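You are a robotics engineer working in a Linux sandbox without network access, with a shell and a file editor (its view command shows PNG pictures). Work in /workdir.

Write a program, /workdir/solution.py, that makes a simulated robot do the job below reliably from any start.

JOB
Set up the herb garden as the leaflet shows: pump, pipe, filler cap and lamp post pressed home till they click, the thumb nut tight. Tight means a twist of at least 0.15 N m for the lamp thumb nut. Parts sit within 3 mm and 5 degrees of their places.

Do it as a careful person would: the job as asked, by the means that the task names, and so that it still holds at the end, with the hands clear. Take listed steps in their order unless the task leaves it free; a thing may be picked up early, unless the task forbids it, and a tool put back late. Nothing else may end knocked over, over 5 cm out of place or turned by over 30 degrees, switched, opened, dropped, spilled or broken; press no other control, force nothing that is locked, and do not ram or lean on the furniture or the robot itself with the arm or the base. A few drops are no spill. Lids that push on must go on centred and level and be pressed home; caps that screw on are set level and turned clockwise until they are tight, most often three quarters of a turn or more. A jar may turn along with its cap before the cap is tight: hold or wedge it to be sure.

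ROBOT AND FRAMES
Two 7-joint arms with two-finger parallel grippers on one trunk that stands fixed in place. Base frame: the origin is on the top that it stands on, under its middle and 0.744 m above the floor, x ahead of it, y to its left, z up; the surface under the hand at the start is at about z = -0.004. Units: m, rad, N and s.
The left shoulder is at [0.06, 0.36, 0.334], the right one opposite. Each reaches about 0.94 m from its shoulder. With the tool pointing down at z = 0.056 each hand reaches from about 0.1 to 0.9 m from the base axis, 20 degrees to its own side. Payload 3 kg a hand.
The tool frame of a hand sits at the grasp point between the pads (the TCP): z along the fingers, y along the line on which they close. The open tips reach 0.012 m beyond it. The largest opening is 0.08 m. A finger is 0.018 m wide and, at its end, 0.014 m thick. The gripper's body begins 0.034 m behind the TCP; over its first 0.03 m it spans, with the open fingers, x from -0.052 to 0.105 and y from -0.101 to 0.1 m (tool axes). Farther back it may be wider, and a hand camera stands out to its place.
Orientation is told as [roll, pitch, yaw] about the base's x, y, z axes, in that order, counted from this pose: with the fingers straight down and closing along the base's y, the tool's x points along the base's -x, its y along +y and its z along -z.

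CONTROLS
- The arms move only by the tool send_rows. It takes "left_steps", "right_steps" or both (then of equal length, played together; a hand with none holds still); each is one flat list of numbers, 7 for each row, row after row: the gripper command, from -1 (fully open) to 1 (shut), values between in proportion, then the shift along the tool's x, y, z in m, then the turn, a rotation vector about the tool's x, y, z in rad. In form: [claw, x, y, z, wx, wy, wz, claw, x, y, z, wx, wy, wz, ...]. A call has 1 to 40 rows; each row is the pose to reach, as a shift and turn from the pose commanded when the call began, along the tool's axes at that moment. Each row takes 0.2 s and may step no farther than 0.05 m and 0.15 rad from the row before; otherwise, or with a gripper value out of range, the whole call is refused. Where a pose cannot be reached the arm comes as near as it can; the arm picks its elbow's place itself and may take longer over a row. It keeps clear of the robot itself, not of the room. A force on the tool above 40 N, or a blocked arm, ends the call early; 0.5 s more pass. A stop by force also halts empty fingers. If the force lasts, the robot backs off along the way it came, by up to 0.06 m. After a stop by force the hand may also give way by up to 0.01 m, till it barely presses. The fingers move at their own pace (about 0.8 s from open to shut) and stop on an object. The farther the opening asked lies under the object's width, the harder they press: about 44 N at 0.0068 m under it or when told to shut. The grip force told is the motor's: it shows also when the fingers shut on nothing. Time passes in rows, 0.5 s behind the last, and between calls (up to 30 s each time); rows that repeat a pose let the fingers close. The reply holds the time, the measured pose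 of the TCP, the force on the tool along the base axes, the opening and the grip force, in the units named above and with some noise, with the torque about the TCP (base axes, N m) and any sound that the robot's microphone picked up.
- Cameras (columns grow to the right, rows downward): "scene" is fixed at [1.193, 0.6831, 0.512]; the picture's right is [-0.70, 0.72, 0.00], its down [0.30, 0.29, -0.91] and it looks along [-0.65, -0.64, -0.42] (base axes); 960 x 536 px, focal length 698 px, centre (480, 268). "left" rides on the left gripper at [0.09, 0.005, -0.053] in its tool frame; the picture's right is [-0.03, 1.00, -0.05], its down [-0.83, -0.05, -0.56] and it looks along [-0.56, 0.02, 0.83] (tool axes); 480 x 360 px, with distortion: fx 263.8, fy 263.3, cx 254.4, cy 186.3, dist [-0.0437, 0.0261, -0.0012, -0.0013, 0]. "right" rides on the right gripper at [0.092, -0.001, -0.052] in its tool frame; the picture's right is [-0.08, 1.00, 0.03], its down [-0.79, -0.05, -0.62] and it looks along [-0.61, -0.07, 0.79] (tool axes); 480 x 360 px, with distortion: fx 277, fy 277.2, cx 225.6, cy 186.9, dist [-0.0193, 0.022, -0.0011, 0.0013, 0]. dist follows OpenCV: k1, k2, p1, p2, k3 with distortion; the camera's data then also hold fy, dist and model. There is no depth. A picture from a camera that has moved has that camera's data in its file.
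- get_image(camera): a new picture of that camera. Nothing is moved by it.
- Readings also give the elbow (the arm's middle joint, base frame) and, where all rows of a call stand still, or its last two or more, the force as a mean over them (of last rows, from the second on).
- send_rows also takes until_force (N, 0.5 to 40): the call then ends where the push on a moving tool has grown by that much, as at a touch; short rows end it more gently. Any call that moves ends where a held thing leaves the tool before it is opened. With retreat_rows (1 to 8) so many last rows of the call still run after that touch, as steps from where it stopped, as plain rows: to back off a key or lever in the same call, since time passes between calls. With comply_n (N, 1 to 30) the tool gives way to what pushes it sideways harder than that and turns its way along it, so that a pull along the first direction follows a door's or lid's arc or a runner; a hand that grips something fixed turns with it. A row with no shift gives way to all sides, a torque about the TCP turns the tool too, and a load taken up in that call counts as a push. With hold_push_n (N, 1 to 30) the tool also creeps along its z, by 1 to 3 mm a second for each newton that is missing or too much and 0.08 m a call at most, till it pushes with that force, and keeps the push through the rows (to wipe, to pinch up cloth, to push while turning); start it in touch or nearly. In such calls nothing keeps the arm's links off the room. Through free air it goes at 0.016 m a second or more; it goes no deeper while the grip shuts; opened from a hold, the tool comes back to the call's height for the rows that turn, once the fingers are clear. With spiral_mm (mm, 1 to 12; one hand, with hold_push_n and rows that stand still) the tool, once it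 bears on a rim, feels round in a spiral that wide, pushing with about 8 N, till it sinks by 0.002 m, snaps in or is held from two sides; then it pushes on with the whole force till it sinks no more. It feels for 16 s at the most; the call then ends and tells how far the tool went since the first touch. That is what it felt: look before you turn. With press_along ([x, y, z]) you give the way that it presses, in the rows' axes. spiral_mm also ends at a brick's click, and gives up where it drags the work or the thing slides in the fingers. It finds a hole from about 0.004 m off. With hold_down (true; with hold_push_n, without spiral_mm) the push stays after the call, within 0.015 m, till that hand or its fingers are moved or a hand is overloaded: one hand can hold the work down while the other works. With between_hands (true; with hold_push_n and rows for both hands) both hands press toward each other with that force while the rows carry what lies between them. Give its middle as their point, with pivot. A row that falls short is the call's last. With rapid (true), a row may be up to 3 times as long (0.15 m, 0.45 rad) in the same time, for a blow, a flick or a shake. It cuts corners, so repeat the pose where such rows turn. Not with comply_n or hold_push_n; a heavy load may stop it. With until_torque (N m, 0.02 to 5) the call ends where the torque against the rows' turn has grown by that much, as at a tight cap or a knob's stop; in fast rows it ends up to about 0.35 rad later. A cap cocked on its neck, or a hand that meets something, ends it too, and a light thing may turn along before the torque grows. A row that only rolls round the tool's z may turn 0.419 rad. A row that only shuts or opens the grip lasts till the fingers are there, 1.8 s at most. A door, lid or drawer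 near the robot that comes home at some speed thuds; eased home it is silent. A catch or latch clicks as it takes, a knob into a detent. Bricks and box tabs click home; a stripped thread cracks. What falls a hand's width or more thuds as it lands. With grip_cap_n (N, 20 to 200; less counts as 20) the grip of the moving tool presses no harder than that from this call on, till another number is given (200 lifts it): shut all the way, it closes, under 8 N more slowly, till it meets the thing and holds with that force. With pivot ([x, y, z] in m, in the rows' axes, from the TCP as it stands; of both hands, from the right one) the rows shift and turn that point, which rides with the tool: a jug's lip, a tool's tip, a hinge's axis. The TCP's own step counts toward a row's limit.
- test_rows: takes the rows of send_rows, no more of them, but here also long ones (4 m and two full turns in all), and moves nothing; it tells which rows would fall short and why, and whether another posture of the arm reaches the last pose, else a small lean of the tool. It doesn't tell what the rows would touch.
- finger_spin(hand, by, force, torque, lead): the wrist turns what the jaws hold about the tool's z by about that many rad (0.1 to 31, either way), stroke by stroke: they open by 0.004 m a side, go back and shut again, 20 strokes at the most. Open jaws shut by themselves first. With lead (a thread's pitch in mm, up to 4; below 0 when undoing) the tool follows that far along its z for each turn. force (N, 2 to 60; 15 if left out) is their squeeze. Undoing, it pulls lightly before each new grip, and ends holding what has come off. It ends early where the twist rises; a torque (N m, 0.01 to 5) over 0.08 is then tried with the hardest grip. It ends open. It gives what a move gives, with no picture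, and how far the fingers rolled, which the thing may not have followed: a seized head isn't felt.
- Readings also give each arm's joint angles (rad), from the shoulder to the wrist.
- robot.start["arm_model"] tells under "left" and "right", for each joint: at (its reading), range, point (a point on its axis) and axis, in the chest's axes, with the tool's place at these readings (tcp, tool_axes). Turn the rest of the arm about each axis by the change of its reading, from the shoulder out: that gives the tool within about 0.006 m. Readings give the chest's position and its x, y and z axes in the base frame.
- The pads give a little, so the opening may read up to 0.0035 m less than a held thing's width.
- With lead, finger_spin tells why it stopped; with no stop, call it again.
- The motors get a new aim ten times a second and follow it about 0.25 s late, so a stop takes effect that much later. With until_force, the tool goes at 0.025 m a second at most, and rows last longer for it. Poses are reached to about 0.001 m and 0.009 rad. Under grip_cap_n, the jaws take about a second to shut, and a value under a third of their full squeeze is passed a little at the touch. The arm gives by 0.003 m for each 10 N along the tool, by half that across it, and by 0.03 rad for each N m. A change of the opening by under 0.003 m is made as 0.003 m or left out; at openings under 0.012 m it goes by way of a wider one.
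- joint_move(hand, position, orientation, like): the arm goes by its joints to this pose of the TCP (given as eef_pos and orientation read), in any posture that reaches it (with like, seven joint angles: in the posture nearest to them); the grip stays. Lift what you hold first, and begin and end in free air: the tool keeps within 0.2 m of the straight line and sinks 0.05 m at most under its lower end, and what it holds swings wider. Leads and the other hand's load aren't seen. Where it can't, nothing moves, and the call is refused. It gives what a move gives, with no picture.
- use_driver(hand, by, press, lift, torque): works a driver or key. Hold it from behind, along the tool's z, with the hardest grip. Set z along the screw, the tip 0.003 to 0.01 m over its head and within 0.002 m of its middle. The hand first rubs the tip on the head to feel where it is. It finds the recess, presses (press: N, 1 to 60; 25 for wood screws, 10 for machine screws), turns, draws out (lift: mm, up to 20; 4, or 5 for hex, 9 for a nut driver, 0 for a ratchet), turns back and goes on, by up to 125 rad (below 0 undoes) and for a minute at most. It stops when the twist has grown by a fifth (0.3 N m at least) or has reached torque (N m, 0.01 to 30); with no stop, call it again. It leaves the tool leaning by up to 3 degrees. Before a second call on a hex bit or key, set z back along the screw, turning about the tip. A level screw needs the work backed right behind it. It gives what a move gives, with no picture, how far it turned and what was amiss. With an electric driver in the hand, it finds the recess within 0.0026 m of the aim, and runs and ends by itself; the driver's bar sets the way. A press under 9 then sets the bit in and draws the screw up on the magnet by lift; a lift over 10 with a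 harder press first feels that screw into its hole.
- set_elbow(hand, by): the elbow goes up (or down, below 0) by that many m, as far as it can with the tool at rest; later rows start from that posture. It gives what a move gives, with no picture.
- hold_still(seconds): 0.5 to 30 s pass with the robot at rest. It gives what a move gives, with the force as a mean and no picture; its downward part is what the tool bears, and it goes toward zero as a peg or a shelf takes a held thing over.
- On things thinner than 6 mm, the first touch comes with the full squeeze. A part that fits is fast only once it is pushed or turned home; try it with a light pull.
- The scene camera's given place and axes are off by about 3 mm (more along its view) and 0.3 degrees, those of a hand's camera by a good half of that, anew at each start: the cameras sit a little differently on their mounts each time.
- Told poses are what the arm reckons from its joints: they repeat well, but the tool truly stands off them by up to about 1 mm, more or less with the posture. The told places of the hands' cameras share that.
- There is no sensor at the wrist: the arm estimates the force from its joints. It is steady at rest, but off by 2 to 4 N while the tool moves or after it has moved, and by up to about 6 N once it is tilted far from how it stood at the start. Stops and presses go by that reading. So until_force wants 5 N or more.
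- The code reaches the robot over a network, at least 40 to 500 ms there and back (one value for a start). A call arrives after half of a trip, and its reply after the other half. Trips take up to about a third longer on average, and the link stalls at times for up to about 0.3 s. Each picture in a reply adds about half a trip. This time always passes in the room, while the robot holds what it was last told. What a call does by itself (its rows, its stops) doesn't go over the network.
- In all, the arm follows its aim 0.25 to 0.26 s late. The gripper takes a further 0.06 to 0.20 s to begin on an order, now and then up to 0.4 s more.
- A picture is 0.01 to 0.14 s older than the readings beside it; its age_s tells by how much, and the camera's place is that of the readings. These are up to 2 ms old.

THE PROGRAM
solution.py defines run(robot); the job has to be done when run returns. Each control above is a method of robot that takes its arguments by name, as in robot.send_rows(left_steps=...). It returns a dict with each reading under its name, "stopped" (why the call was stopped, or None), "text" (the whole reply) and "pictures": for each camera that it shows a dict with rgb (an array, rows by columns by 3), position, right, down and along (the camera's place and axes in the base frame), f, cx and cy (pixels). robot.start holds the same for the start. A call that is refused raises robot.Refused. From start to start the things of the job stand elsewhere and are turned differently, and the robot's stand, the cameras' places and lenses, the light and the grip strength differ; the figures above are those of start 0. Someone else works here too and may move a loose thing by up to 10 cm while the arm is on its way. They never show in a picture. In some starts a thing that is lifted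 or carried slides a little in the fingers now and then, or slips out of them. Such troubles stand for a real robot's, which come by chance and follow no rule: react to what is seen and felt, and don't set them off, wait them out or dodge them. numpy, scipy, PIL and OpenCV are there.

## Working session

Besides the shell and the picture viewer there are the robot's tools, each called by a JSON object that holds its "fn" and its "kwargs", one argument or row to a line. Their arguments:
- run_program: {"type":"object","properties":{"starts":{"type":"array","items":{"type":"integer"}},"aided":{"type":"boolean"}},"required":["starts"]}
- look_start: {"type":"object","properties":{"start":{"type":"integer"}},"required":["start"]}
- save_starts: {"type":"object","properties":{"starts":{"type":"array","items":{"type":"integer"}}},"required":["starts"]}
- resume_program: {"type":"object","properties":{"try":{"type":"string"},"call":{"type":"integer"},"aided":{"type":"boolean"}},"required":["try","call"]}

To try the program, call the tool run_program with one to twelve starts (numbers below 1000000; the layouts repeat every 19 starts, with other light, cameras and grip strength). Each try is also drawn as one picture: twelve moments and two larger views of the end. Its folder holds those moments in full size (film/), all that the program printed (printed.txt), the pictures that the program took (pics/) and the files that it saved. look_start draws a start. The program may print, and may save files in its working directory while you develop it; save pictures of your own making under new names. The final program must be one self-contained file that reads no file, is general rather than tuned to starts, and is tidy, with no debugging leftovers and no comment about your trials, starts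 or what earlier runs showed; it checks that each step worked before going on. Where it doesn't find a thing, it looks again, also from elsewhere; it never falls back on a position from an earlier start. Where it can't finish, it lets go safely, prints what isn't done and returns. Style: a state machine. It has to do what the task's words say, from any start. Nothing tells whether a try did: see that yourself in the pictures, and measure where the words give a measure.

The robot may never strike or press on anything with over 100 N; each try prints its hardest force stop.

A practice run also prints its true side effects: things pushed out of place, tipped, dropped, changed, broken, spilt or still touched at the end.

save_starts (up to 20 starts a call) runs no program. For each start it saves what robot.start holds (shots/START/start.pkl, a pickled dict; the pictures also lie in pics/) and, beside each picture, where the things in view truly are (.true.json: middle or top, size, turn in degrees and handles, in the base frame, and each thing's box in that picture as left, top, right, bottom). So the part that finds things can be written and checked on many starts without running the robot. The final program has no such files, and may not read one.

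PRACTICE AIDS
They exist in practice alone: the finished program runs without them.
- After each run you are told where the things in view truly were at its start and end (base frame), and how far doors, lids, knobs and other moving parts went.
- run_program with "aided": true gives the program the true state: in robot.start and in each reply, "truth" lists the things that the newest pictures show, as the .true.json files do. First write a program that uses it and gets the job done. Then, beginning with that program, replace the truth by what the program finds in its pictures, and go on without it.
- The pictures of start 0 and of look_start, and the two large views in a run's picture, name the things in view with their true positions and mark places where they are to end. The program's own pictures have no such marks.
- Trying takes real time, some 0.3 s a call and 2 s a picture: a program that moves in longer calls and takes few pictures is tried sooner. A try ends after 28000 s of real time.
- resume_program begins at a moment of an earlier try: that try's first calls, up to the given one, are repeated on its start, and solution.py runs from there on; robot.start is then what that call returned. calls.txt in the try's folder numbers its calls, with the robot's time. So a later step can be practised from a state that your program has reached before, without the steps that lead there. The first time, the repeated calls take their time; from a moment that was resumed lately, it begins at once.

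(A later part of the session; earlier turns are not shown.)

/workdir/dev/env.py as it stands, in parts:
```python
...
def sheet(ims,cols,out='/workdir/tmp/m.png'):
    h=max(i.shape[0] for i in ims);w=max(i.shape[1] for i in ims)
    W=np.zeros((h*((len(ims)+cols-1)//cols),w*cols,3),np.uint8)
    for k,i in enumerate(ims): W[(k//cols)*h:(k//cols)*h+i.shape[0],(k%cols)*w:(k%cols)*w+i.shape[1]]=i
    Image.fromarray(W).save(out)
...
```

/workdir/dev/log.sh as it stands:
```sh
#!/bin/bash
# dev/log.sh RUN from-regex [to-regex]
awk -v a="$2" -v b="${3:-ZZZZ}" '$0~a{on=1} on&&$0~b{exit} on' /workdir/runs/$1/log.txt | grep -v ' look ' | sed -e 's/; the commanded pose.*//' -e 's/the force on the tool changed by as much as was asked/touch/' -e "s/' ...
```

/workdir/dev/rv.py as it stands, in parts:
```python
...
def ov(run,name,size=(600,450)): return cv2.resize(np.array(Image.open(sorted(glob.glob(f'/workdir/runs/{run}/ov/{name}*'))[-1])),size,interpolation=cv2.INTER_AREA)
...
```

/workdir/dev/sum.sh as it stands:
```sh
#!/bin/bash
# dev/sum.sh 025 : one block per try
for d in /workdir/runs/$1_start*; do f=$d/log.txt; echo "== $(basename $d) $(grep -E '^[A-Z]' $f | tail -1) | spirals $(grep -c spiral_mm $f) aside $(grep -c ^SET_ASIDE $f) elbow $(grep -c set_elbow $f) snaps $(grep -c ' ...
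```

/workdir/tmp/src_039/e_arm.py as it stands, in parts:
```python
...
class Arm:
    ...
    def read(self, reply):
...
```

{"fn": "run_program", "kwargs": {
  "starts": [89,92,83,76,77,78,79,80,81,86,88,90],
  "aided": true
}}

```text
start 89: the program ran to its end; ended at 1551 s after 709 calls; force stops 0; side effects: none; picture: runs/039_start89/film.png
truly, at the start (base frame, m): herb garden tank middle [0.49, 0.034, 0.038], turned -78.0 degrees; planting deck middle [0.67, -0.324, 0.017], turned 11.0 degrees; net pot middle [0.59, 0.454, 0.027], turned 147.0 degrees; seed plug middle [0.68, 0.3, 0.032]; sprouting dome middle [0.794, -0.186, 0.021], turned -129.0 degrees; net pot middle [0.674, 0.027, 0.028], turned -153.0 degrees; seed plug middle [0.665, -0.17, 0.032]; sprouting dome middle [0.639, 0.17, 0.022], turned 141.0 degrees; net pot middle [0.62, -0.221, 0.027], turned 152.0 degrees; seed plug middle [0.617, -0.152, 0.032]; sprouting dome middle [0.708, -0.029, 0.022], turned 65.0 degrees; net pot middle [0.705, -0.204, 0.027], turned 24.0 degrees; seed plug middle [0.442, -0.168, 0.028]; sprouting dome middle [0.453, -0.336, 0.017], turned -161.0 degrees; water gauge middle [0.775, -0.132, 0.039], turned 29.0 degrees; grow lamp middle [0.462, 0.377, 0.013], turned -167.0 degrees
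truly, at the end (base frame, m): herb garden tank middle [0.49, 0.034, 0.038], turned -78.0 degrees; planting deck middle [0.476, 0.032, 0.081], turned -78.0 degrees; net pot middle [0.436, 0.117, 0.06], turned 40.0 degrees; seed plug middle [0.436, 0.117, 0.069]; sprouting dome middle [0.462, -0.003, 0.095], turned -98.0 degrees; net pot middle [0.449, 0.057, 0.06], turned -94.0 degrees; seed plug middle [0.474, -0.061, 0.069]; sprouting dome middle [0.437, 0.117, 0.095], turned 122.0 degrees; net pot middle [0.474, -0.061, 0.06], turned 149.0 degrees; seed plug middle [0.45, 0.057, 0.069]; sprouting dome middle [0.45, 0.058, 0.095], turned 106.0 degrees; net pot middle [0.462, -0.002, 0.06], turned -25.0 degrees; seed plug middle [0.462, -0.002, 0.069]; sprouting dome middle [0.475, -0.061, 0.095], turned -180.0 degrees; water gauge middle [0.486, 0.141, 0.055], turned -65.0 degrees; grow lamp middle [0.499, 0.037, 0.217], turned -79.0 degrees
press: the pump did not click
press: the pump did not click
press: the pump did not click
approach: the gauge is gone

start 92: the program ran to its end; ended at 1233 s after 578 calls; force stops 0; side effects: none; picture: runs/039_start92/film.png
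truly, at the start (base frame, m): herb garden tank middle [0.411, -0.02, 0.03], turned 74.0 degrees; planting deck middle [0.425, -0.405, 0.009], turned -12.0 degrees; net pot middle [0.554, -0.163, 0.02], turned -177.0 degrees; seed plug middle [0.588, -0.278, 0.024]; sprouting dome middle [0.597, -0.334, 0.013], turned 143.0 degrees; net pot middle [0.449, -0.299, 0.019], turned 121.0 degrees; seed plug middle [0.525, -0.261, 0.024]; sprouting dome middle [0.618, -0.055, 0.014], turned -51.0 degrees; net pot middle [0.611, 0.328, 0.019], turned -171.0 degrees; seed plug middle [0.428, -0.242, 0.024]; sprouting dome middle [0.584, -0.101, 0.014], turned 149.0 degrees; net pot middle [0.635, 0.001, 0.02], turned -153.0 degrees; seed plug middle [0.303, -0.221, 0.02]; sprouting dome middle [0.275, -0.297, 0.01], turned -15.0 degrees; water gauge middle [0.747, 0.185, 0.027], turned 133.0 degrees; grow lamp middle [0.539, 0.231, 0.006], turned -110.0 degrees
truly, at the end (base frame, m): herb garden tank middle [0.41, -0.02, 0.03], turned 74.0 degrees; planting deck middle [0.424, -0.024, 0.073], turned 74.0 degrees; net pot middle [0.436, -0.06, 0.052], turned -103.0 degrees; seed plug middle [0.42, -0.117, 0.06]; sprouting dome middle [0.42, -0.117, 0.086], turned 172.0 degrees; net pot middle [0.42, -0.117, 0.052], turned -180.0 degrees; seed plug middle [0.436, -0.06, 0.061]; sprouting dome middle [0.47, 0.058, 0.086], turned -52.0 degrees; net pot middle [0.47, 0.057, 0.052], turned 173.0 degrees; seed plug middle [0.455, -0.001, 0.061]; sprouting dome middle [0.455, -0.001, 0.086], turned 132.0 degrees; net pot middle [0.455, -0.001, 0.052], turned 146.0 degrees; seed plug middle [0.47, 0.057, 0.06]; sprouting dome middle [0.436, -0.06, 0.086], turned 59.0 degrees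; water gauge middle [0.366, -0.114, 0.047], turned 42.0 degrees; grow lamp middle [0.4, -0.018, 0.206], turned 72.0 degrees
grasp: the fingers did not close on the pump

start 83: the program ran to its end; ended at 1065 s after 513 calls; force stops 0; side effects: none; picture: runs/039_start83/film.png
truly, at the start (base frame, m): herb garden tank middle [0.548, -0.105, 0.028], turned -96.0 degrees; planting deck middle [0.573, -0.509, 0.008], turned -17.0 degrees; net pot middle [0.691, -0.227, 0.018], turned 163.0 degrees; seed plug middle [0.693, -0.372, 0.022]; sprouting dome middle [0.711, -0.024, 0.012], turned -143.0 degrees; net pot middle [0.484, -0.37, 0.018], turned 11.0 degrees; seed plug middle [0.644, -0.355, 0.022]; sprouting dome middle [0.628, -0.416, 0.012], turned 113.0 degrees; net pot middle [0.688, -0.09, 0.018], turned -176.0 degrees; seed plug middle [0.56, -0.309, 0.022]; sprouting dome middle [0.554, -0.364, 0.012], turned 89.0 degrees; net pot middle [0.713, -0.447, 0.018], turned 158.0 degrees; seed plug middle [0.4, -0.294, 0.019]; sprouting dome middle [0.697, -0.155, 0.012], turned -40.0 degrees; water gauge middle [0.735, 0.065, 0.029], turned -144.0 degrees; grow lamp middle [0.608, 0.233, 0.005], turned 178.0 degrees
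truly, at the end (base frame, m): herb garden tank middle [0.548, -0.105, 0.028], turned -96.0 degrees; planting deck middle [0.534, -0.104, 0.069], turned -96.0 degrees; net pot middle [0.517, -0.072, 0.049], turned -111.0 degrees; seed plug middle [0.505, -0.19, 0.057]; sprouting dome middle [0.522, -0.015, 0.082], turned 90.0 degrees; net pot middle [0.512, -0.131, 0.049], turned -25.0 degrees; seed plug middle [0.512, -0.131, 0.057]; sprouting dome middle [0.504, -0.19, 0.082], turned 138.0 degrees; net pot middle [0.522, -0.015, 0.049], turned -123.0 degrees; seed plug middle [0.517, -0.072, 0.057]; sprouting dome middle [0.512, -0.131, 0.082], turned 113.0 degrees; net pot middle [0.505, -0.19, 0.049], turned -102.0 degrees; seed plug middle [0.522, -0.015, 0.058]; sprouting dome middle [0.517, -0.073, 0.082], turned -77.0 degrees; water gauge middle [0.575, -0.009, 0.044], turned -98.0 degrees; grow lamp middle [0.558, -0.106, 0.198], turned -97.0 degrees

start 76: the program ran to its end; ended at 1009 s after 499 calls; force stops 0; side effects: none; picture: runs/039_start76/film.png
truly, at the start (base frame, m): herb garden tank middle [0.446, 0.039, 0.038], turned -81.0 degrees; planting deck middle [0.511, -0.349, 0.015], turned 2.0 degrees; net pot middle [0.626, -0.209, 0.026], turned -99.0 degrees; seed plug middle [0.609, -0.155, 0.031]; sprouting dome middle [0.636, -0.079, 0.02], turned 59.0 degrees; net pot middle [0.461, -0.246, 0.026], turned -8.0 degrees; seed plug middle [0.522, -0.172, 0.031]; sprouting dome middle [0.383, -0.234, 0.019], turned 83.0 degrees; net pot middle [0.56, -0.221, 0.026], turned 150.0 degrees; seed plug middle [0.48, -0.154, 0.031]; sprouting dome middle [0.642, -0.015, 0.02], turned 128.0 degrees; net pot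 middle [0.68, 0.13, 0.026], turned -18.0 degrees; seed plug middle [0.239, -0.25, 0.027]; sprouting dome middle [0.659, 0.055, 0.02], turned -171.0 degrees; water gauge middle [0.684, 0.265, 0.039], turned -168.0 degrees; grow lamp middle [0.501, 0.406, 0.011], turned 177.0 degrees
truly, at the end (base frame, m): herb garden tank middle [0.446, 0.04, 0.038], turned -81.0 degrees; planting deck middle [0.431, 0.036, 0.085], turned -81.0 degrees; net pot middle [0.402, 0.067, 0.062], turned 0.0 degrees; seed plug middle [0.402, 0.067, 0.071]; sprouting dome middle [0.413, 0.0, 0.099], turned 68.0 degrees; net pot middle [0.421, -0.065, 0.062], turned 89.0 degrees; seed plug middle [0.414, 0.0, 0.071]; sprouting dome middle [0.421, -0.066, 0.099], turned 106.0 degrees; net pot middle [0.414, 0.0, 0.062], turned -173.0 degrees; seed plug middle [0.393, 0.13, 0.071]; sprouting dome middle [0.401, 0.067, 0.099], turned 137.0 degrees; net pot middle [0.392, 0.13, 0.062], turned -84.0 degrees; seed plug middle [0.421, -0.065, 0.071]; sprouting dome middle [0.392, 0.13, 0.099], turned -177.0 degrees; water gauge middle [0.448, 0.152, 0.056], turned -128.0 degrees; grow lamp middle [0.456, 0.042, 0.23], turned -82.0 degrees

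start 77: the program ran to its end; ended at 1199 s after 546 calls; force stops 0; side effects: none; picture: runs/039_start77/film.png
truly, at the start (base frame, m): herb garden tank middle [0.443, -0.021, 0.039], turned 84.0 degrees; planting deck middle [0.485, -0.399, 0.016], turned -10.0 degrees; net pot middle [0.555, -0.297, 0.027], turned 43.0 degrees; seed plug middle [0.455, -0.23, 0.033]; sprouting dome middle [0.614, -0.317, 0.021], turned -177.0 degrees; net pot middle [0.629, -0.086, 0.027], turned 68.0 degrees; seed plug middle [0.612, -0.252, 0.033]; sprouting dome middle [0.594, -0.145, 0.021], turned -58.0 degrees; net pot middle [0.641, -0.024, 0.027], turned 29.0 degrees; seed plug middle [0.503, -0.243, 0.033]; sprouting dome middle [0.465, -0.294, 0.021], turned 172.0 degrees; net pot middle [0.637, 0.048, 0.027], turned -5.0 degrees; seed plug middle [0.301, -0.187, 0.029]; sprouting dome middle [0.301, -0.258, 0.017], turned -86.0 degrees; water gauge middle [0.716, 0.138, 0.04], turned 2.0 degrees; grow lamp middle [0.56, 0.331, 0.013], turned 167.0 degrees
truly, at the end (base frame, m): herb garden tank middle [0.443, -0.021, 0.039], turned 84.0 degrees; planting deck middle [0.459, -0.023, 0.086], turned 84.0 degrees; net pot middle [0.473, -0.124, 0.063], turned 21.0 degrees; seed plug middle [0.488, 0.007, 0.072]; sprouting dome middle [0.473, -0.124, 0.1], turned -154.0 degrees; net pot middle [0.479, -0.057, 0.063], turned 137.0 degrees; seed plug middle [0.473, -0.124, 0.072]; sprouting dome middle [0.494, 0.072, 0.1], turned -123.0 degrees; net pot middle [0.487, 0.007, 0.063], turned -21.0 degrees; seed plug middle [0.479, -0.057, 0.072]; sprouting dome middle [0.48, -0.058, 0.1], turned -150.0 degrees; net pot middle [0.494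, 0.073, 0.063], turned 19.0 degrees; seed plug middle [0.494, 0.073, 0.072]; sprouting dome middle [0.487, 0.007, 0.1], turned -33.0 degrees; water gauge middle [0.414, -0.13, 0.058], turned -80.0 degrees; grow lamp middle [0.432, -0.021, 0.231], turned 83.0 degrees
approach: the right hand fell short: out of reach

start 78: the program ran to its end; ended at 1172 s after 514 calls; force stops 0; side effects: none; picture: runs/039_start78/film.png
truly, at the start (base frame, m): herb garden tank middle [0.491, -0.118, 0.032], turned 88.0 degrees; planting deck middle [0.551, -0.501, 0.012], turned -12.0 degrees; net pot middle [0.675, -0.184, 0.022], turned -20.0 degrees; seed plug middle [0.701, -0.342, 0.026]; sprouting dome middle [0.689, -0.396, 0.016], turned -142.0 degrees; net pot middle [0.543, -0.384, 0.022], turned 25.0 degrees; seed plug middle [0.609, -0.321, 0.026]; sprouting dome middle [0.687, -0.117, 0.016], turned -177.0 degrees; net pot middle [0.632, -0.237, 0.022], turned -52.0 degrees; seed plug middle [0.524, -0.334, 0.026]; sprouting dome middle [0.606, -0.379, 0.016], turned -95.0 degrees; net pot middle [0.732, -0.05, 0.022], turned 90.0 degrees; seed plug middle [0.419, -0.358, 0.026]; sprouting dome middle [0.35, -0.415, 0.012], turned 88.0 degrees; water gauge middle [0.713, 0.135, 0.033], turned -54.0 degrees; grow lamp middle [0.555, 0.231, 0.008], turned 172.0 degrees
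truly, at the end (base frame, m): herb garden tank middle [0.49, -0.118, 0.032], turned 87.0 degrees; planting deck middle [0.505, -0.119, 0.074], turned 87.0 degrees; net pot middle [0.529, -0.091, 0.053], turned -53.0 degrees; seed plug middle [0.526, -0.151, 0.062]; sprouting dome middle [0.527, -0.151, 0.087], turned -86.0 degrees; net pot middle [0.522, -0.21, 0.053], turned 6.0 degrees; seed plug middle [0.532, -0.03, 0.062]; sprouting dome middle [0.533, -0.031, 0.087], turned -151.0 degrees; net pot middle [0.526, -0.151, 0.053], turned -99.0 degrees; seed plug middle [0.529, -0.091, 0.062]; sprouting dome middle [0.53, -0.091, 0.087], turned -68.0 degrees; net pot middle [0.532, -0.03, 0.053], turned 147.0 degrees; seed plug middle [0.523, -0.21, 0.062]; sprouting dome middle [0.523, -0.21, 0.087], turned 40.0 degrees; water gauge middle [0.468, -0.218, 0.048], turned -132.0 degrees; grow lamp middle [0.481, -0.119, 0.205], turned 85.0 degrees

start 79: the program ran to its end; ended at 1109 s after 559 calls; force stops 0; side effects: none; picture: runs/039_start79/film.png
truly, at the start (base frame, m): herb garden tank middle [0.383, -0.024, 0.034], turned 100.0 degrees; planting deck middle [0.462, -0.432, 0.013], turned 6.0 degrees; net pot middle [0.614, -0.163, 0.023], turned -139.0 degrees; seed plug middle [0.667, 0.175, 0.028]; sprouting dome middle [0.626, -0.024, 0.017], turned 169.0 degrees; net pot middle [0.527, -0.328, 0.023], turned 53.0 degrees; seed plug middle [0.516, -0.279, 0.028]; sprouting dome middle [0.345, -0.328, 0.017], turned 125.0 degrees; net pot middle [0.61, -0.33, 0.023], turned -32.0 degrees; seed plug middle [0.445, -0.274, 0.028]; sprouting dome middle [0.427, -0.321, 0.017], turned -80.0 degrees; net pot middle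 [0.607, 0.035, 0.023], turned 104.0 degrees; seed plug middle [0.31, -0.195, 0.024]; sprouting dome middle [0.627, -0.088, 0.017], turned -109.0 degrees; water gauge middle [0.546, -0.254, 0.035], turned -18.0 degrees; grow lamp middle [0.501, 0.322, 0.009], turned 178.0 degrees
truly, at the end (base frame, m): herb garden tank middle [0.382, -0.024, 0.034], turned 100.0 degrees; planting deck middle [0.396, -0.021, 0.078], turned 99.0 degrees; net pot middle [0.413, 0.015, 0.056], turned -159.0 degrees; seed plug middle [0.404, 0.075, 0.065]; sprouting dome middle [0.403, 0.075, 0.091], turned 165.0 degrees; net pot middle [0.424, -0.047, 0.056], turned 24.0 degrees; seed plug middle [0.434, -0.108, 0.065]; sprouting dome middle [0.434, -0.108, 0.091], turned 166.0 degrees; net pot middle [0.434, -0.108, 0.056], turned -20.0 degrees; seed plug middle [0.424, -0.046, 0.065]; sprouting dome middle [0.425, -0.047, 0.091], turned -10.0 degrees; net pot middle [0.403, 0.075, 0.056], turned 158.0 degrees; seed plug middle [0.413, 0.014, 0.065]; sprouting dome middle [0.413, 0.014, 0.091], turned -101.0 degrees; water gauge middle [0.383, -0.129, 0.051], turned -54.0 degrees; grow lamp middle [0.372, -0.026, 0.213], turned 98.0 degrees
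hand_over: the post has slipped out

start 80: the program ran to its end; ended at 1059 s after 517 calls; force stops 0; side effects: none; picture: runs/039_start80/film.png
truly, at the start (base frame, m): herb garden tank middle [0.393, -0.02, 0.032], turned 74.0 degrees; planting deck middle [0.419, -0.422, 0.012], turned 157.0 degrees; net pot middle [0.517, -0.193, 0.021], turned -105.0 degrees; seed plug middle [0.57, -0.289, 0.026]; sprouting dome middle [0.565, -0.121, 0.016], turned -128.0 degrees; net pot middle [0.535, -0.36, 0.022], turned -177.0 degrees; seed plug middle [0.444, -0.288, 0.026]; sprouting dome middle [0.474, -0.331, 0.016], turned -78.0 degrees; net pot middle [0.559, -0.059, 0.021], turned -26.0 degrees; seed plug middle [0.425, -0.255, 0.026]; sprouting dome middle [0.39, -0.311, 0.016], turned -124.0 degrees; net pot middle [0.32, -0.276, 0.022], turned 128.0 degrees; seed plug middle [0.284, -0.181, 0.022]; sprouting dome middle [0.589, 0.002, 0.016], turned 57.0 degrees; water gauge middle [0.666, 0.116, 0.032], turned -171.0 degrees; grow lamp middle [0.549, 0.296, 0.008], turned 171.0 degrees
truly, at the end (base frame, m): herb garden tank middle [0.392, -0.019, 0.032], turned 73.0 degrees; planting deck middle [0.406, -0.023, 0.073], turned 73.0 degrees; net pot middle [0.435, -0.001, 0.052], turned -17.0 degrees; seed plug middle [0.401, -0.113, 0.061]; sprouting dome middle [0.435, -0.001, 0.085], turned -144.0 degrees; net pot middle [0.401, -0.113, 0.052], turned -104.0 degrees; seed plug middle [0.418, -0.057, 0.061]; sprouting dome middle [0.401, -0.113, 0.085], turned -35.0 degrees; net pot middle [0.452, 0.055, 0.052], turned 4.0 degrees; seed plug middle [0.435, -0.001, 0.061]; sprouting dome middle [0.418, -0.057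, 0.085], turned -96.0 degrees; net pot middle [0.418, -0.057, 0.052], turned -158.0 degrees; seed plug middle [0.452, 0.055, 0.061]; sprouting dome middle [0.452, 0.055, 0.085], turned 130.0 degrees; water gauge middle [0.35, -0.11, 0.048], turned -143.0 degrees; grow lamp middle [0.383, -0.017, 0.201], turned 72.0 degrees

start 81: the program ran to its end; ended at 1148 s after 566 calls; force stops 0; side effects: none; picture: runs/039_start81/film.png
truly, at the start (base frame, m): herb garden tank middle [0.414, -0.008, 0.033], turned 125.0 degrees; planting deck middle [0.55, -0.377, 0.011], turned 8.0 degrees; net pot middle [0.415, -0.293, 0.022], turned -42.0 degrees; seed plug middle [0.567, -0.207, 0.027]; sprouting dome middle [0.645, -0.269, 0.016], turned -6.0 degrees; net pot middle [0.612, -0.034, 0.022], turned -2.0 degrees; seed plug middle [0.603, 0.251, 0.027]; sprouting dome middle [0.557, -0.272, 0.016], turned -80.0 degrees; net pot middle [0.484, -0.28, 0.022], turned 122.0 degrees; seed plug middle [0.476, -0.195, 0.027]; sprouting dome middle [0.609, 0.038, 0.016], turned 3.0 degrees; net pot middle [0.61, 0.123, 0.022], turned 70.0 degrees; seed plug middle [0.244, -0.273, 0.023]; sprouting dome middle [0.619, -0.094, 0.016], turned 96.0 degrees; water gauge middle [0.612, -0.177, 0.034], turned 160.0 degrees; grow lamp middle [0.379, 0.346, 0.008], turned -166.0 degrees
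truly, at the end (base frame, m): herb garden tank middle [0.414, -0.008, 0.033], turned 125.0 degrees; planting deck middle [0.427, 0.0, 0.077], turned 125.0 degrees; net pot middle [0.499, -0.063, 0.055], turned -23.0 degrees; seed plug middle [0.464, -0.013, 0.064]; sprouting dome middle [0.465, -0.012, 0.091], turned 73.0 degrees; net pot middle [0.426, 0.038, 0.055], turned -43.0 degrees; seed plug middle [0.391, 0.09, 0.064]; sprouting dome middle [0.499, -0.063, 0.091], turned -60.0 degrees; net pot middle [0.464, -0.013, 0.055], turned 113.0 degrees; seed plug middle [0.426, 0.038, 0.064]; sprouting dome middle [0.39, 0.09, 0.091], turned 23.0 degrees; net pot middle [0.391, 0.09, 0.055], turned 29.0 degrees; seed plug middle [0.499, -0.063, 0.064]; sprouting dome middle [0.426, 0.04, 0.091], turned 70.0 degrees; water gauge middle [0.461, -0.105, 0.05], turned 150.0 degrees; grow lamp middle [0.406, -0.015, 0.214], turned 124.0 degrees
set_aside: the left hand fell short: stopped in row 17 (left hand): the arm was blocked (forearm on something outside); the commanded pose is now the measured one

start 86: the program did not end by itself; ended at 53 s after 31 calls; force stops 0; side effects: none; picture: runs/039_start86/film.png
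truly, at the start (base frame, m): herb garden tank middle [0.435, -0.045, 0.04], turned 109.0 degrees; planting deck middle [0.611, -0.398, 0.016], turned 11.0 degrees; net pot middle [0.582, 0.291, 0.028], turned 9.0 degrees; seed plug middle [0.701, -0.197, 0.033]; sprouting dome middle [0.685, -0.264, 0.021], turned -56.0 degrees; net pot middle [0.467, -0.324, 0.028], turned 123.0 degrees; seed plug middle [0.596, -0.23, 0.033]; sprouting dome middle [0.553, -0.304, 0.021], turned 18.0 degrees; net pot middle [0.636, 0.044, 0.028], turned -156.0 degrees; seed plug middle [0.517, -0.228, 0.033]; sprouting dome middle [0.691, -0.111, 0.021], turned -9.0 degrees; net pot middle [0.654, 0.113, 0.028], turned -53.0 degrees; seed plug middle [0.474, -0.257, 0.033]; sprouting dome middle [0.691, -0.02, 0.021], turned -6.0 degrees; water gauge middle [0.651, 0.271, 0.041], turned -171.0 degrees; grow lamp middle [0.436, 0.316, 0.013], turned -164.0 degrees
truly, at the end (base frame, m): herb garden tank middle [0.435, -0.045, 0.04], turned 109.0 degrees; planting deck middle [0.611, -0.398, 0.016], turned 11.0 degrees; net pot middle [0.582, 0.291, 0.028], turned 9.0 degrees; seed plug middle [0.701, -0.197, 0.033]; sprouting dome middle [0.685, -0.264, 0.021], turned -56.0 degrees; net pot middle [0.467, -0.324, 0.028], turned 123.0 degrees; seed plug middle [0.596, -0.23, 0.033]; sprouting dome middle [0.553, -0.304, 0.021], turned 18.0 degrees; net pot middle [0.636, 0.044, 0.028], turned -156.0 degrees; seed plug middle [0.517, -0.228, 0.033]; sprouting dome middle [0.691, -0.111, 0.021], turned -9.0 degrees; net pot middle [0.654, 0.113, 0.028], turned -53.0 degrees; seed plug middle [0.474, -0.257, 0.033]; sprouting dome middle [0.691, -0.02, 0.021], turned -6.0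 degrees; water gauge middle [0.651, 0.271, 0.041], turned -171.0 degrees; grow lamp middle [0.436, 0.316, 0.013], turned -164.0 degrees

start 88: the program ran to its end; ended at 1198 s after 547 calls; force stops 0; side effects: none; picture: runs/039_start88/film.png
truly, at the start (base frame, m): herb garden tank middle [0.446, -0.133, 0.034], turned 88.0 degrees; planting deck middle [0.532, -0.523, 0.012], turned -11.0 degrees; net pot middle [0.669, -0.233, 0.022], turned 77.0 degrees; seed plug middle [0.666, -0.369, 0.027]; sprouting dome middle [0.661, -0.027, 0.016], turned -51.0 degrees; net pot middle [0.659, -0.161, 0.022], turned 132.0 degrees; seed plug middle [0.607, -0.37, 0.027]; sprouting dome middle [0.594, -0.436, 0.016], turned -47.0 degrees; net pot middle [0.529, -0.416, 0.022], turned 126.0 degrees; seed plug middle [0.495, 0.123, 0.028]; sprouting dome middle [0.68, -0.097, 0.016], turned 69.0 degrees; net pot middle [0.673, -0.436, 0.022], turned 10.0 degrees; seed plug middle [0.335, -0.357, 0.023]; sprouting dome middle [0.353, -0.448, 0.012], turned 75.0 degrees; water gauge middle [0.543, -0.354, 0.035], turned -166.0 degrees; grow lamp middle [0.509, 0.24, 0.008], turned 173.0 degrees
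truly, at the end (base frame, m): herb garden tank middle [0.444, -0.133, 0.034], turned 87.0 degrees; planting deck middle [0.459, -0.134, 0.079], turned 87.0 degrees; net pot middle [0.484, -0.104, 0.057], turned 44.0 degrees; seed plug middle [0.482, -0.169, 0.066]; sprouting dome middle [0.486, -0.04, 0.093], turned -38.0 degrees; net pot middle [0.487, -0.039, 0.057], turned -140.0 degrees; seed plug middle [0.478, -0.232, 0.066]; sprouting dome middle [0.483, -0.169, 0.093], turned -19.0 degrees; net pot middle [0.482, -0.169, 0.057], turned 87.0 degrees; seed plug middle [0.487, -0.039, 0.066]; sprouting dome middle [0.484, -0.104, 0.093], turned 66.0 degrees; net pot middle [0.478, -0.232, 0.057], turned -8.0 degrees; seed plug middle [0.484, -0.103, 0.066]; sprouting dome middle [0.478, -0.232, 0.093], turned 102.0 degrees; water gauge middle [0.421, -0.242, 0.052], turned 140.0 degrees; grow lamp middle [0.434, -0.133, 0.22], turned 87.0 degrees

start 90: the program ran to its end; ended at 1133 s after 626 calls; force stops 0; side effects: the hand isn't clear of hg nut; picture: runs/039_start90/film.png
truly, at the start (base frame, m): herb garden tank middle [0.504, -0.056, 0.039], turned 83.0 degrees; planting deck middle [0.6, -0.436, 0.016], turned 0.0 degrees; net pot middle [0.688, -0.1, 0.027], turned -49.0 degrees; seed plug middle [0.69, -0.255, 0.032]; sprouting dome middle [0.719, -0.31, 0.021], turned -81.0 degrees; net pot middle [0.555, -0.332, 0.027], turned -48.0 degrees; seed plug middle [0.622, -0.269, 0.032]; sprouting dome middle [0.667, -0.008, 0.021], turned -140.0 degrees; net pot middle [0.707, 0.313, 0.027], turned -131.0 degrees; seed plug middle [0.733, 0.242, 0.032]; sprouting dome middle [0.687, -0.168, 0.021], turned -5.0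 degrees; net pot middle [0.472, -0.306, 0.027], turned -151.0 degrees; seed plug middle [0.455, -0.216, 0.038]; sprouting dome middle [0.677, 0.053, 0.021], turned -73.0 degrees; water gauge middle [0.525, -0.252, 0.04], turned -41.0 degrees; grow lamp middle [0.539, 0.305, 0.012], turned -180.0 degrees
truly, at the end (base frame, m): herb garden tank middle [0.504, -0.056, 0.039], turned 83.0 degrees; planting deck middle [0.52, -0.058, 0.085], turned 84.0 degrees; net pot middle [0.548, -0.027, 0.062], turned -101.0 degrees; seed plug middle [0.541, -0.093, 0.071]; sprouting dome middle [0.533, -0.159, 0.099], turned -57.0 degrees; net pot middle [0.533, -0.158, 0.062], turned -54.0 degrees; seed plug middle [0.533, -0.159, 0.071]; sprouting dome middle [0.549, -0.026, 0.099], turned 123.0 degrees; net pot middle [0.555, 0.037, 0.062], turned -138.0 degrees; seed plug middle [0.555, 0.037, 0.071]; sprouting dome middle [0.541, -0.094, 0.099], turned 49.0 degrees; net pot middle [0.541, -0.093, 0.062], turned 157.0 degrees; seed plug middle [0.548, -0.027, 0.071]; sprouting dome middle [0.555, 0.037, 0.099], turned -6.0 degrees; water gauge middle [0.474, -0.164, 0.057], turned -77.0 degrees; grow lamp middle [0.539, 0.305, 0.012], turned -180.0 degrees
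grasp: the fingers did not close on the post
grasp: the fingers did not close on the post
grasp: the fingers did not close on the post
grasp: the fingers did not close on the post
grasp: the fingers did not close on the post
```

```bash
cd /workdir; dev/sum.sh 039 10; cat runs/039_start86/printed.txt | tail -20; tail -5 runs/039_start86/log.txt; ls runs/039_start86; free -m
```

```text
== 039_start76 FINISH - call 498 t1005 wall2944 | spirals 0 aside 0 elbow 0 snaps 4
    SURVEY pump 0     size 1.049 table -3.9 missing {} (2.5,0.2,0.3)(0.00,0.11,0.07) (0.2,1.3,2.0)(-0.07,0.03,0.01)
== 039_start77 FINISH - call 545 t1195 wall3208 | spirals 0 aside 1 elbow 7 snaps 4
    SURVEY pump 0     size 1.045 table -1.1 missing {} (-0.5,-0.1,-2.1)(0.00,0.00,0.00) (-0.2,1.4,0.6)(0.00,0.00,0.00)
    APPROACH dome 357 !! TROUBLE the right hand fell short: out of reach
    SURVEY dome 368     size 1.045 table -1.1 missing {} (-0.5,-0.1,-2.1)(0.00,0.00,0.00) (-0.2,1.4,0.6)(0.00,0.00,0.00)
== 039_start78 FINISH - call 513 t1167 wall3138 | spirals 0 aside 0 elbow 0 snaps 4
    SURVEY pump 0     size 0.943 table -5.2 missing {} (-2.1,-0.6,1.2)(-0.33,-0.17,-0.11) (1.1,1.1,-1.2)(0.00,0.00,0.00)
== 039_start79 FINISH - call 558 t1105 wall3166 | spirals 0 aside 0 elbow 3 snaps 4
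    SURVEY pump 0     size 0.979 table -4.9 missing {} (-1.7,-0.8,1.0)(-0.37,-0.03,-0.03) (-1.8,-1.9,0.6)(-0.30,-0.06,-0.07)
    HAND_OVER post 429   430 t729 L n15  p(534.7,162.0,255.0) F(0,-2,-0) w0.0 g32 >> heard: thud stopped in row 5 (left hand): the held thing left the tool; the commanded pose is now the measured one
    HAND_OVER post 429 !! TROUBLE the post has slipped out
    SURVEY post 435     size 0.979 table -4.9 missing {'post': 1} (-1.7,-0.8,1.0)(-0.37,-0.03,-0.03) (-1.8,-1.9,0.6)(-0.30,-0.06,-0.07)
    SEEK post 456     missing {} fallen post(543,162,6)tilt90 s0.77
== 039_start80 FINISH - call 516 t1054 wall2926 | spirals 0 aside 1 elbow 6 snaps 4
    SURVEY pump 0     size 0.928 table -5.5 missing {} (-0.9,-1.2,-0.7)(-0.09,0.14,0.08) (-2.6,0.6,1.4)(-0.16,0.08,0.04)
== 039_start81 FINISH - call 565 t1144 wall3183 | spirals 0 aside 3 elbow 2 snaps 4
    SURVEY pump 0     size 0.990 table -7.0 missing {} (0.8,-0.9,-1.4)(0.18,-0.07,-0.04) (-0.3,1.7,-0.2)(0.05,0.10,0.07)
    SET_ASIDE nut 497 !! TROUBLE the left hand fell short: stopped in row 17 (left hand): the arm was blocked (forearm on something outside); the commanded pose is now the measured one
    SURVEY nut 503     size 0.990 table -7.0 missing {'nut': 1} (0.8,-0.9,-1.4)(0.18,-0.07,-0.04) (-0.3,1.7,-0.2)(0.05,0.10,0.07)
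== 039_start83 FINISH - call 512 t1060 wall3103 | spirals 0 aside 1 elbow 1 snaps 4
    SURVEY pump 0     size 0.927 table -8.8 missing {} (-0.1,-0.1,0.2)(-0.09,0.12,0.08) (-0.2,2.7,0.2)(0.14,-0.04,-0.03)
== 039_start86 SURVEY pump call 0 t0 wall0 | spirals 0 aside 0 elbow 0 snaps 0
== 039_start88 FINISH - call 546 t1193 wall3301 | spirals 0 aside 2 elbow 5 snaps 4
    SURVEY pump 0     size 1.017 table -7.0 missing {} (0.4,-3.0,-2.4)(-0.13,0.10,0.08) (3.4,-1.1,-3.4)(-0.08,0.16,0.10)
== 039_start89 FINISH - call 708 t1546 wall3747 | spirals 3 aside 2 elbow 0 snaps 4
    SURVEY pump 0     size 0.973 table 1.1 missing {} (1.6,-1.9,-1.9)(-0.31,0.10,0.04) (-2.5,1.4,1.4)(-0.36,-0.08,-0.06)
    PRESS pump 62 !! TROUBLE the pump did not click
    SURVEY pump 70     size 0.973 table 1.1 missing {'pump': 1} (1.6,-1.9,-1.9)(-0.31,0.10,0.04) (-2.5,1.4,1.4)(-0.36,-0.08,-0.06)
    PRESS pump 99 !! TROUBLE the pump did not click
    SURVEY pump 107     size 0.973 table 1.1 missing {'pump': 1} (1.6,-1.9,-1.9)(-0.31,0.10,0.04) (-2.5,1.4,1.4)(-0.36,-0.08,-0.06)
    PRESS pump 152 !! TROUBLE the pump did not click
    SURVEY pump 160     size 0.973 table 1.1 missing {'pump': 1} (1.6,-1.9,-1.9)(-0.31,0.10,0.04) (-2.5,1.4,1.4)(-0.36,-0.08,-0.06)
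    APPROACH gauge 568 !! TROUBLE the gauge is gone
    SURVEY gauge 580     size 0.973 table 1.1 missing {} (1.6,-1.9,-1.9)(-0.31,0.10,0.04) (-2.5,1.4,1.4)(-0.36,-0.08,-0.06)
== 039_start90 GRASP post call 623 t1127 wall2643 | spirals 0 aside 1 elbow 0 snaps 3
    SURVEY pump 0     size 1.041 table -3.1 missing {} (1.9,1.6,-5.6)(-0.24,-0.10,-0.07) (-2.8,-1.5,2.1)(-0.06,0.18,0.11)
    GRASP post 449 !! TROUBLE the fingers did not close on the post
    SURVEY post 457     size 1.041 table -3.1 missing {} (1.9,1.6,-5.6)(-0.24,-0.10,-0.07) (-2.8,-1.5,2.1)(-0.06,0.18,0.11)
    GRASP post 490 !! TROUBLE the fingers did not close on the post
    SURVEY post 498     size 1.041 table -3.1 missing {} (1.9,1.6,-5.6)(-0.24,-0.10,-0.07) (-2.8,-1.5,2.1)(-0.06,0.18,0.11)
    GRASP post 534 !! TROUBLE the fingers did not close on the post
    SURVEY post 542     size 1.041 table -3.1 missing {} (1.9,1.6,-5.6)(-0.24,-0.10,-0.07) (-2.8,-1.5,2.1)(-0.06,0.18,0.11)
    GRASP post 578 !! TROUBLE the fingers did not close on the post
    SURVEY post 586     size 1.041 table -3.1 missing {} (1.9,1.6,-5.6)(-0.24,-0.10,-0.07) (-2.8,-1.5,2.1)(-0.06,0.18,0.11)
    GRASP post 623 !! TROUBLE the fingers did not close on the post
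== 039_start92 FINISH - call 577 t1228 wall3279 | spirals 0 aside 2 elbow 2 snaps 4
    SURVEY pump 0     size 0.958 table -8.1 missing {} (-2.3,1.5,1.5)(-0.05,-0.07,-0.04) (-0.6,0.9,1.2)(0.25,0.06,0.06)
    GRASP pump 39 !! TROUBLE the fingers did not close on the pump
    SURVEY pump 48     size 0.958 table -8.1 missing {} (-2.3,1.5,1.5)(-0.05,-0.07,-0.04) (-0.6,0.9,1.2)(0.25,0.06,0.06)
  31 look left
    fit host tank s0.86 d(1.2,0.4,0.0) a(-0.0,-0.0,-0.0) -> p(450.2,-39.5,-2.7) tilt0.0
    fit host tank s0.90 d(0.4,0.0,0.0) a(0.0,0.0,-0.0) -> p(449.4,-40.0,-2.7) tilt0.0
    fit best deck s0.93 d(-0.2,1.8,0.2) -> p(611.1,-397.9,1.2) tilt0.0
    fit best tank s0.83 d(-0.3,0.2,1.5) -> p(449.4,-40.0,-2.5) tilt0.0
calls.txt
film
film.png
log.txt
ov
pics
printed.txt
solution.py
st
truth.jsonl
               total        used        free      shared  buff/cache   available
Mem:            3984         392        2872          13         969        3591
Swap:              0           0           0
```

```bash
cd /workdir && dev/log.sh 039_start90 'CHOOSE post' 'RECOVER' | cut -c1-170; grep -A5 '^GRASP post' runs/039_start90/log.txt | grep -E 'choice|grip_cap' | cut -c1-150; cat > tmp/t.py <<'E'
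exec(open('/workdir/dev/rv.py').read())
r='039_start90'
L=[f for f in sorted(os.listdir(f'/workdir/runs/{r}/ov')) if 440<int(f[:4])]
print(L)
sheet([ov(r,n) for n in L[:4]],2)
E
dev/py tmp/t.py
```

```text
CHOOSE post call 441 t833 wall2272
APPROACH post call 441 t833 wall2274
  442 t842 R n13  p(440.6,-580.0,307.9) F(0,-0,-1) w31.4 g0
  445 t848 L n18  p(508.9,159.0,139.6) F(0,1,1) w60.2 g0
    fit settle post s0.70 d(0.3,0.1,0.1) a(0,0.3,-0.1) -> p(477.3,190.7,10.3) tilt90.1
  448 t852 L n7  p(464.2,194.8,63.6) F(2,1,2) w37.4 g0.1
    fit settle post s0.71 d(0.1,-0.1,1.0) a(-0.2,-0.1,0.1) -> p(477.4,190.4,10.9) tilt89.9
GRASP post call 449 t852 wall2298
    choice left cost23.6 set_aside w23.3 open37 gc7.8 tool(487.1,186.8,19.8) polar(-0.39,0.46,0.02,0.03,-0.50,-2.33)
  450 t854 L n3  p(471.4,191.7,50.6) F(0,1,2) w37.4 g0.1
  451 t855 L n9 {uf: 6} p(471.3,191.5,50.8) F(0,2,2) w37.4 g0.1 >> left hand out of reach, approached as far as the arm can: row 1 (row 1: joint 6 at its end (1 is at the
  452 t857 L n2 {grip_cap_n: 200} p(471.4,191.5,50.7) F(0,2,2) w0.0 g32
!! TROUBLE the fingers did not close on the post
    choice left cost23.6 set_aside w23.3 open37 gc7.8 tool(487.1,186.8,19.8) polar(-0.39,0.46,0.02,0.03,-0.50,-2.33)
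  452 t857 L n2 {'grip_cap_n': 200} p(471.4,191.5,50.7) F(0,2,2) w0.0 g32
    choice left cost34.7 set_aside w23.3 open37 gc7.6 tool(487.1,186.7,19.7) polar(-0.39,0.46,0.02,0.03,-0.51,-2.33)
  493 t928 L n2 {'grip_cap_n': 200} p(474.7,190.5,47.2) F(0,1,1) w0.0 g34
    choice left cost46.2 set_aside w23.3 open37 gc8.6 tool(487.2,186.7,21.6) polar(-0.39,0.46,0.02,0.02,-0.50,-2.33)
  537 t996 L n2 {'grip_cap_n': 200} p(476.3,190.8,45.6) F(0,3,2) w0.0 g34
    choice left cost57.2 set_aside w23.3 open37 gc8.4 tool(487.1,186.6,21.0) polar(-0.39,0.46,0.02,0.02,-0.51,-2.33)
  581 t1063 L n2 {'grip_cap_n': 200} p(474.3,191.0,49.5) F(0,3,1) w0.0 g34
    choice left cost68.4 set_aside w23.3 open37 gc7.5 tool(487.1,186.3,18.7) polar(-0.39,0.46,0.02,0.01,-0.51,-2.32)
  626 t1133 L n2 {'grip_cap_n': 200} p(475.8,190.4,45.4) F(1,3,2) w0.0 g34
['0441_gauge.jpg', '0446_post.jpg', '0449_post.jpg', '0487_post.jpg', '0490_post.jpg', '0531_post.jpg', '0534_post.jpg', '0575_post.jpg', '0578_post.jpg', '0620_post.jpg', '0623_post.jpg']
```

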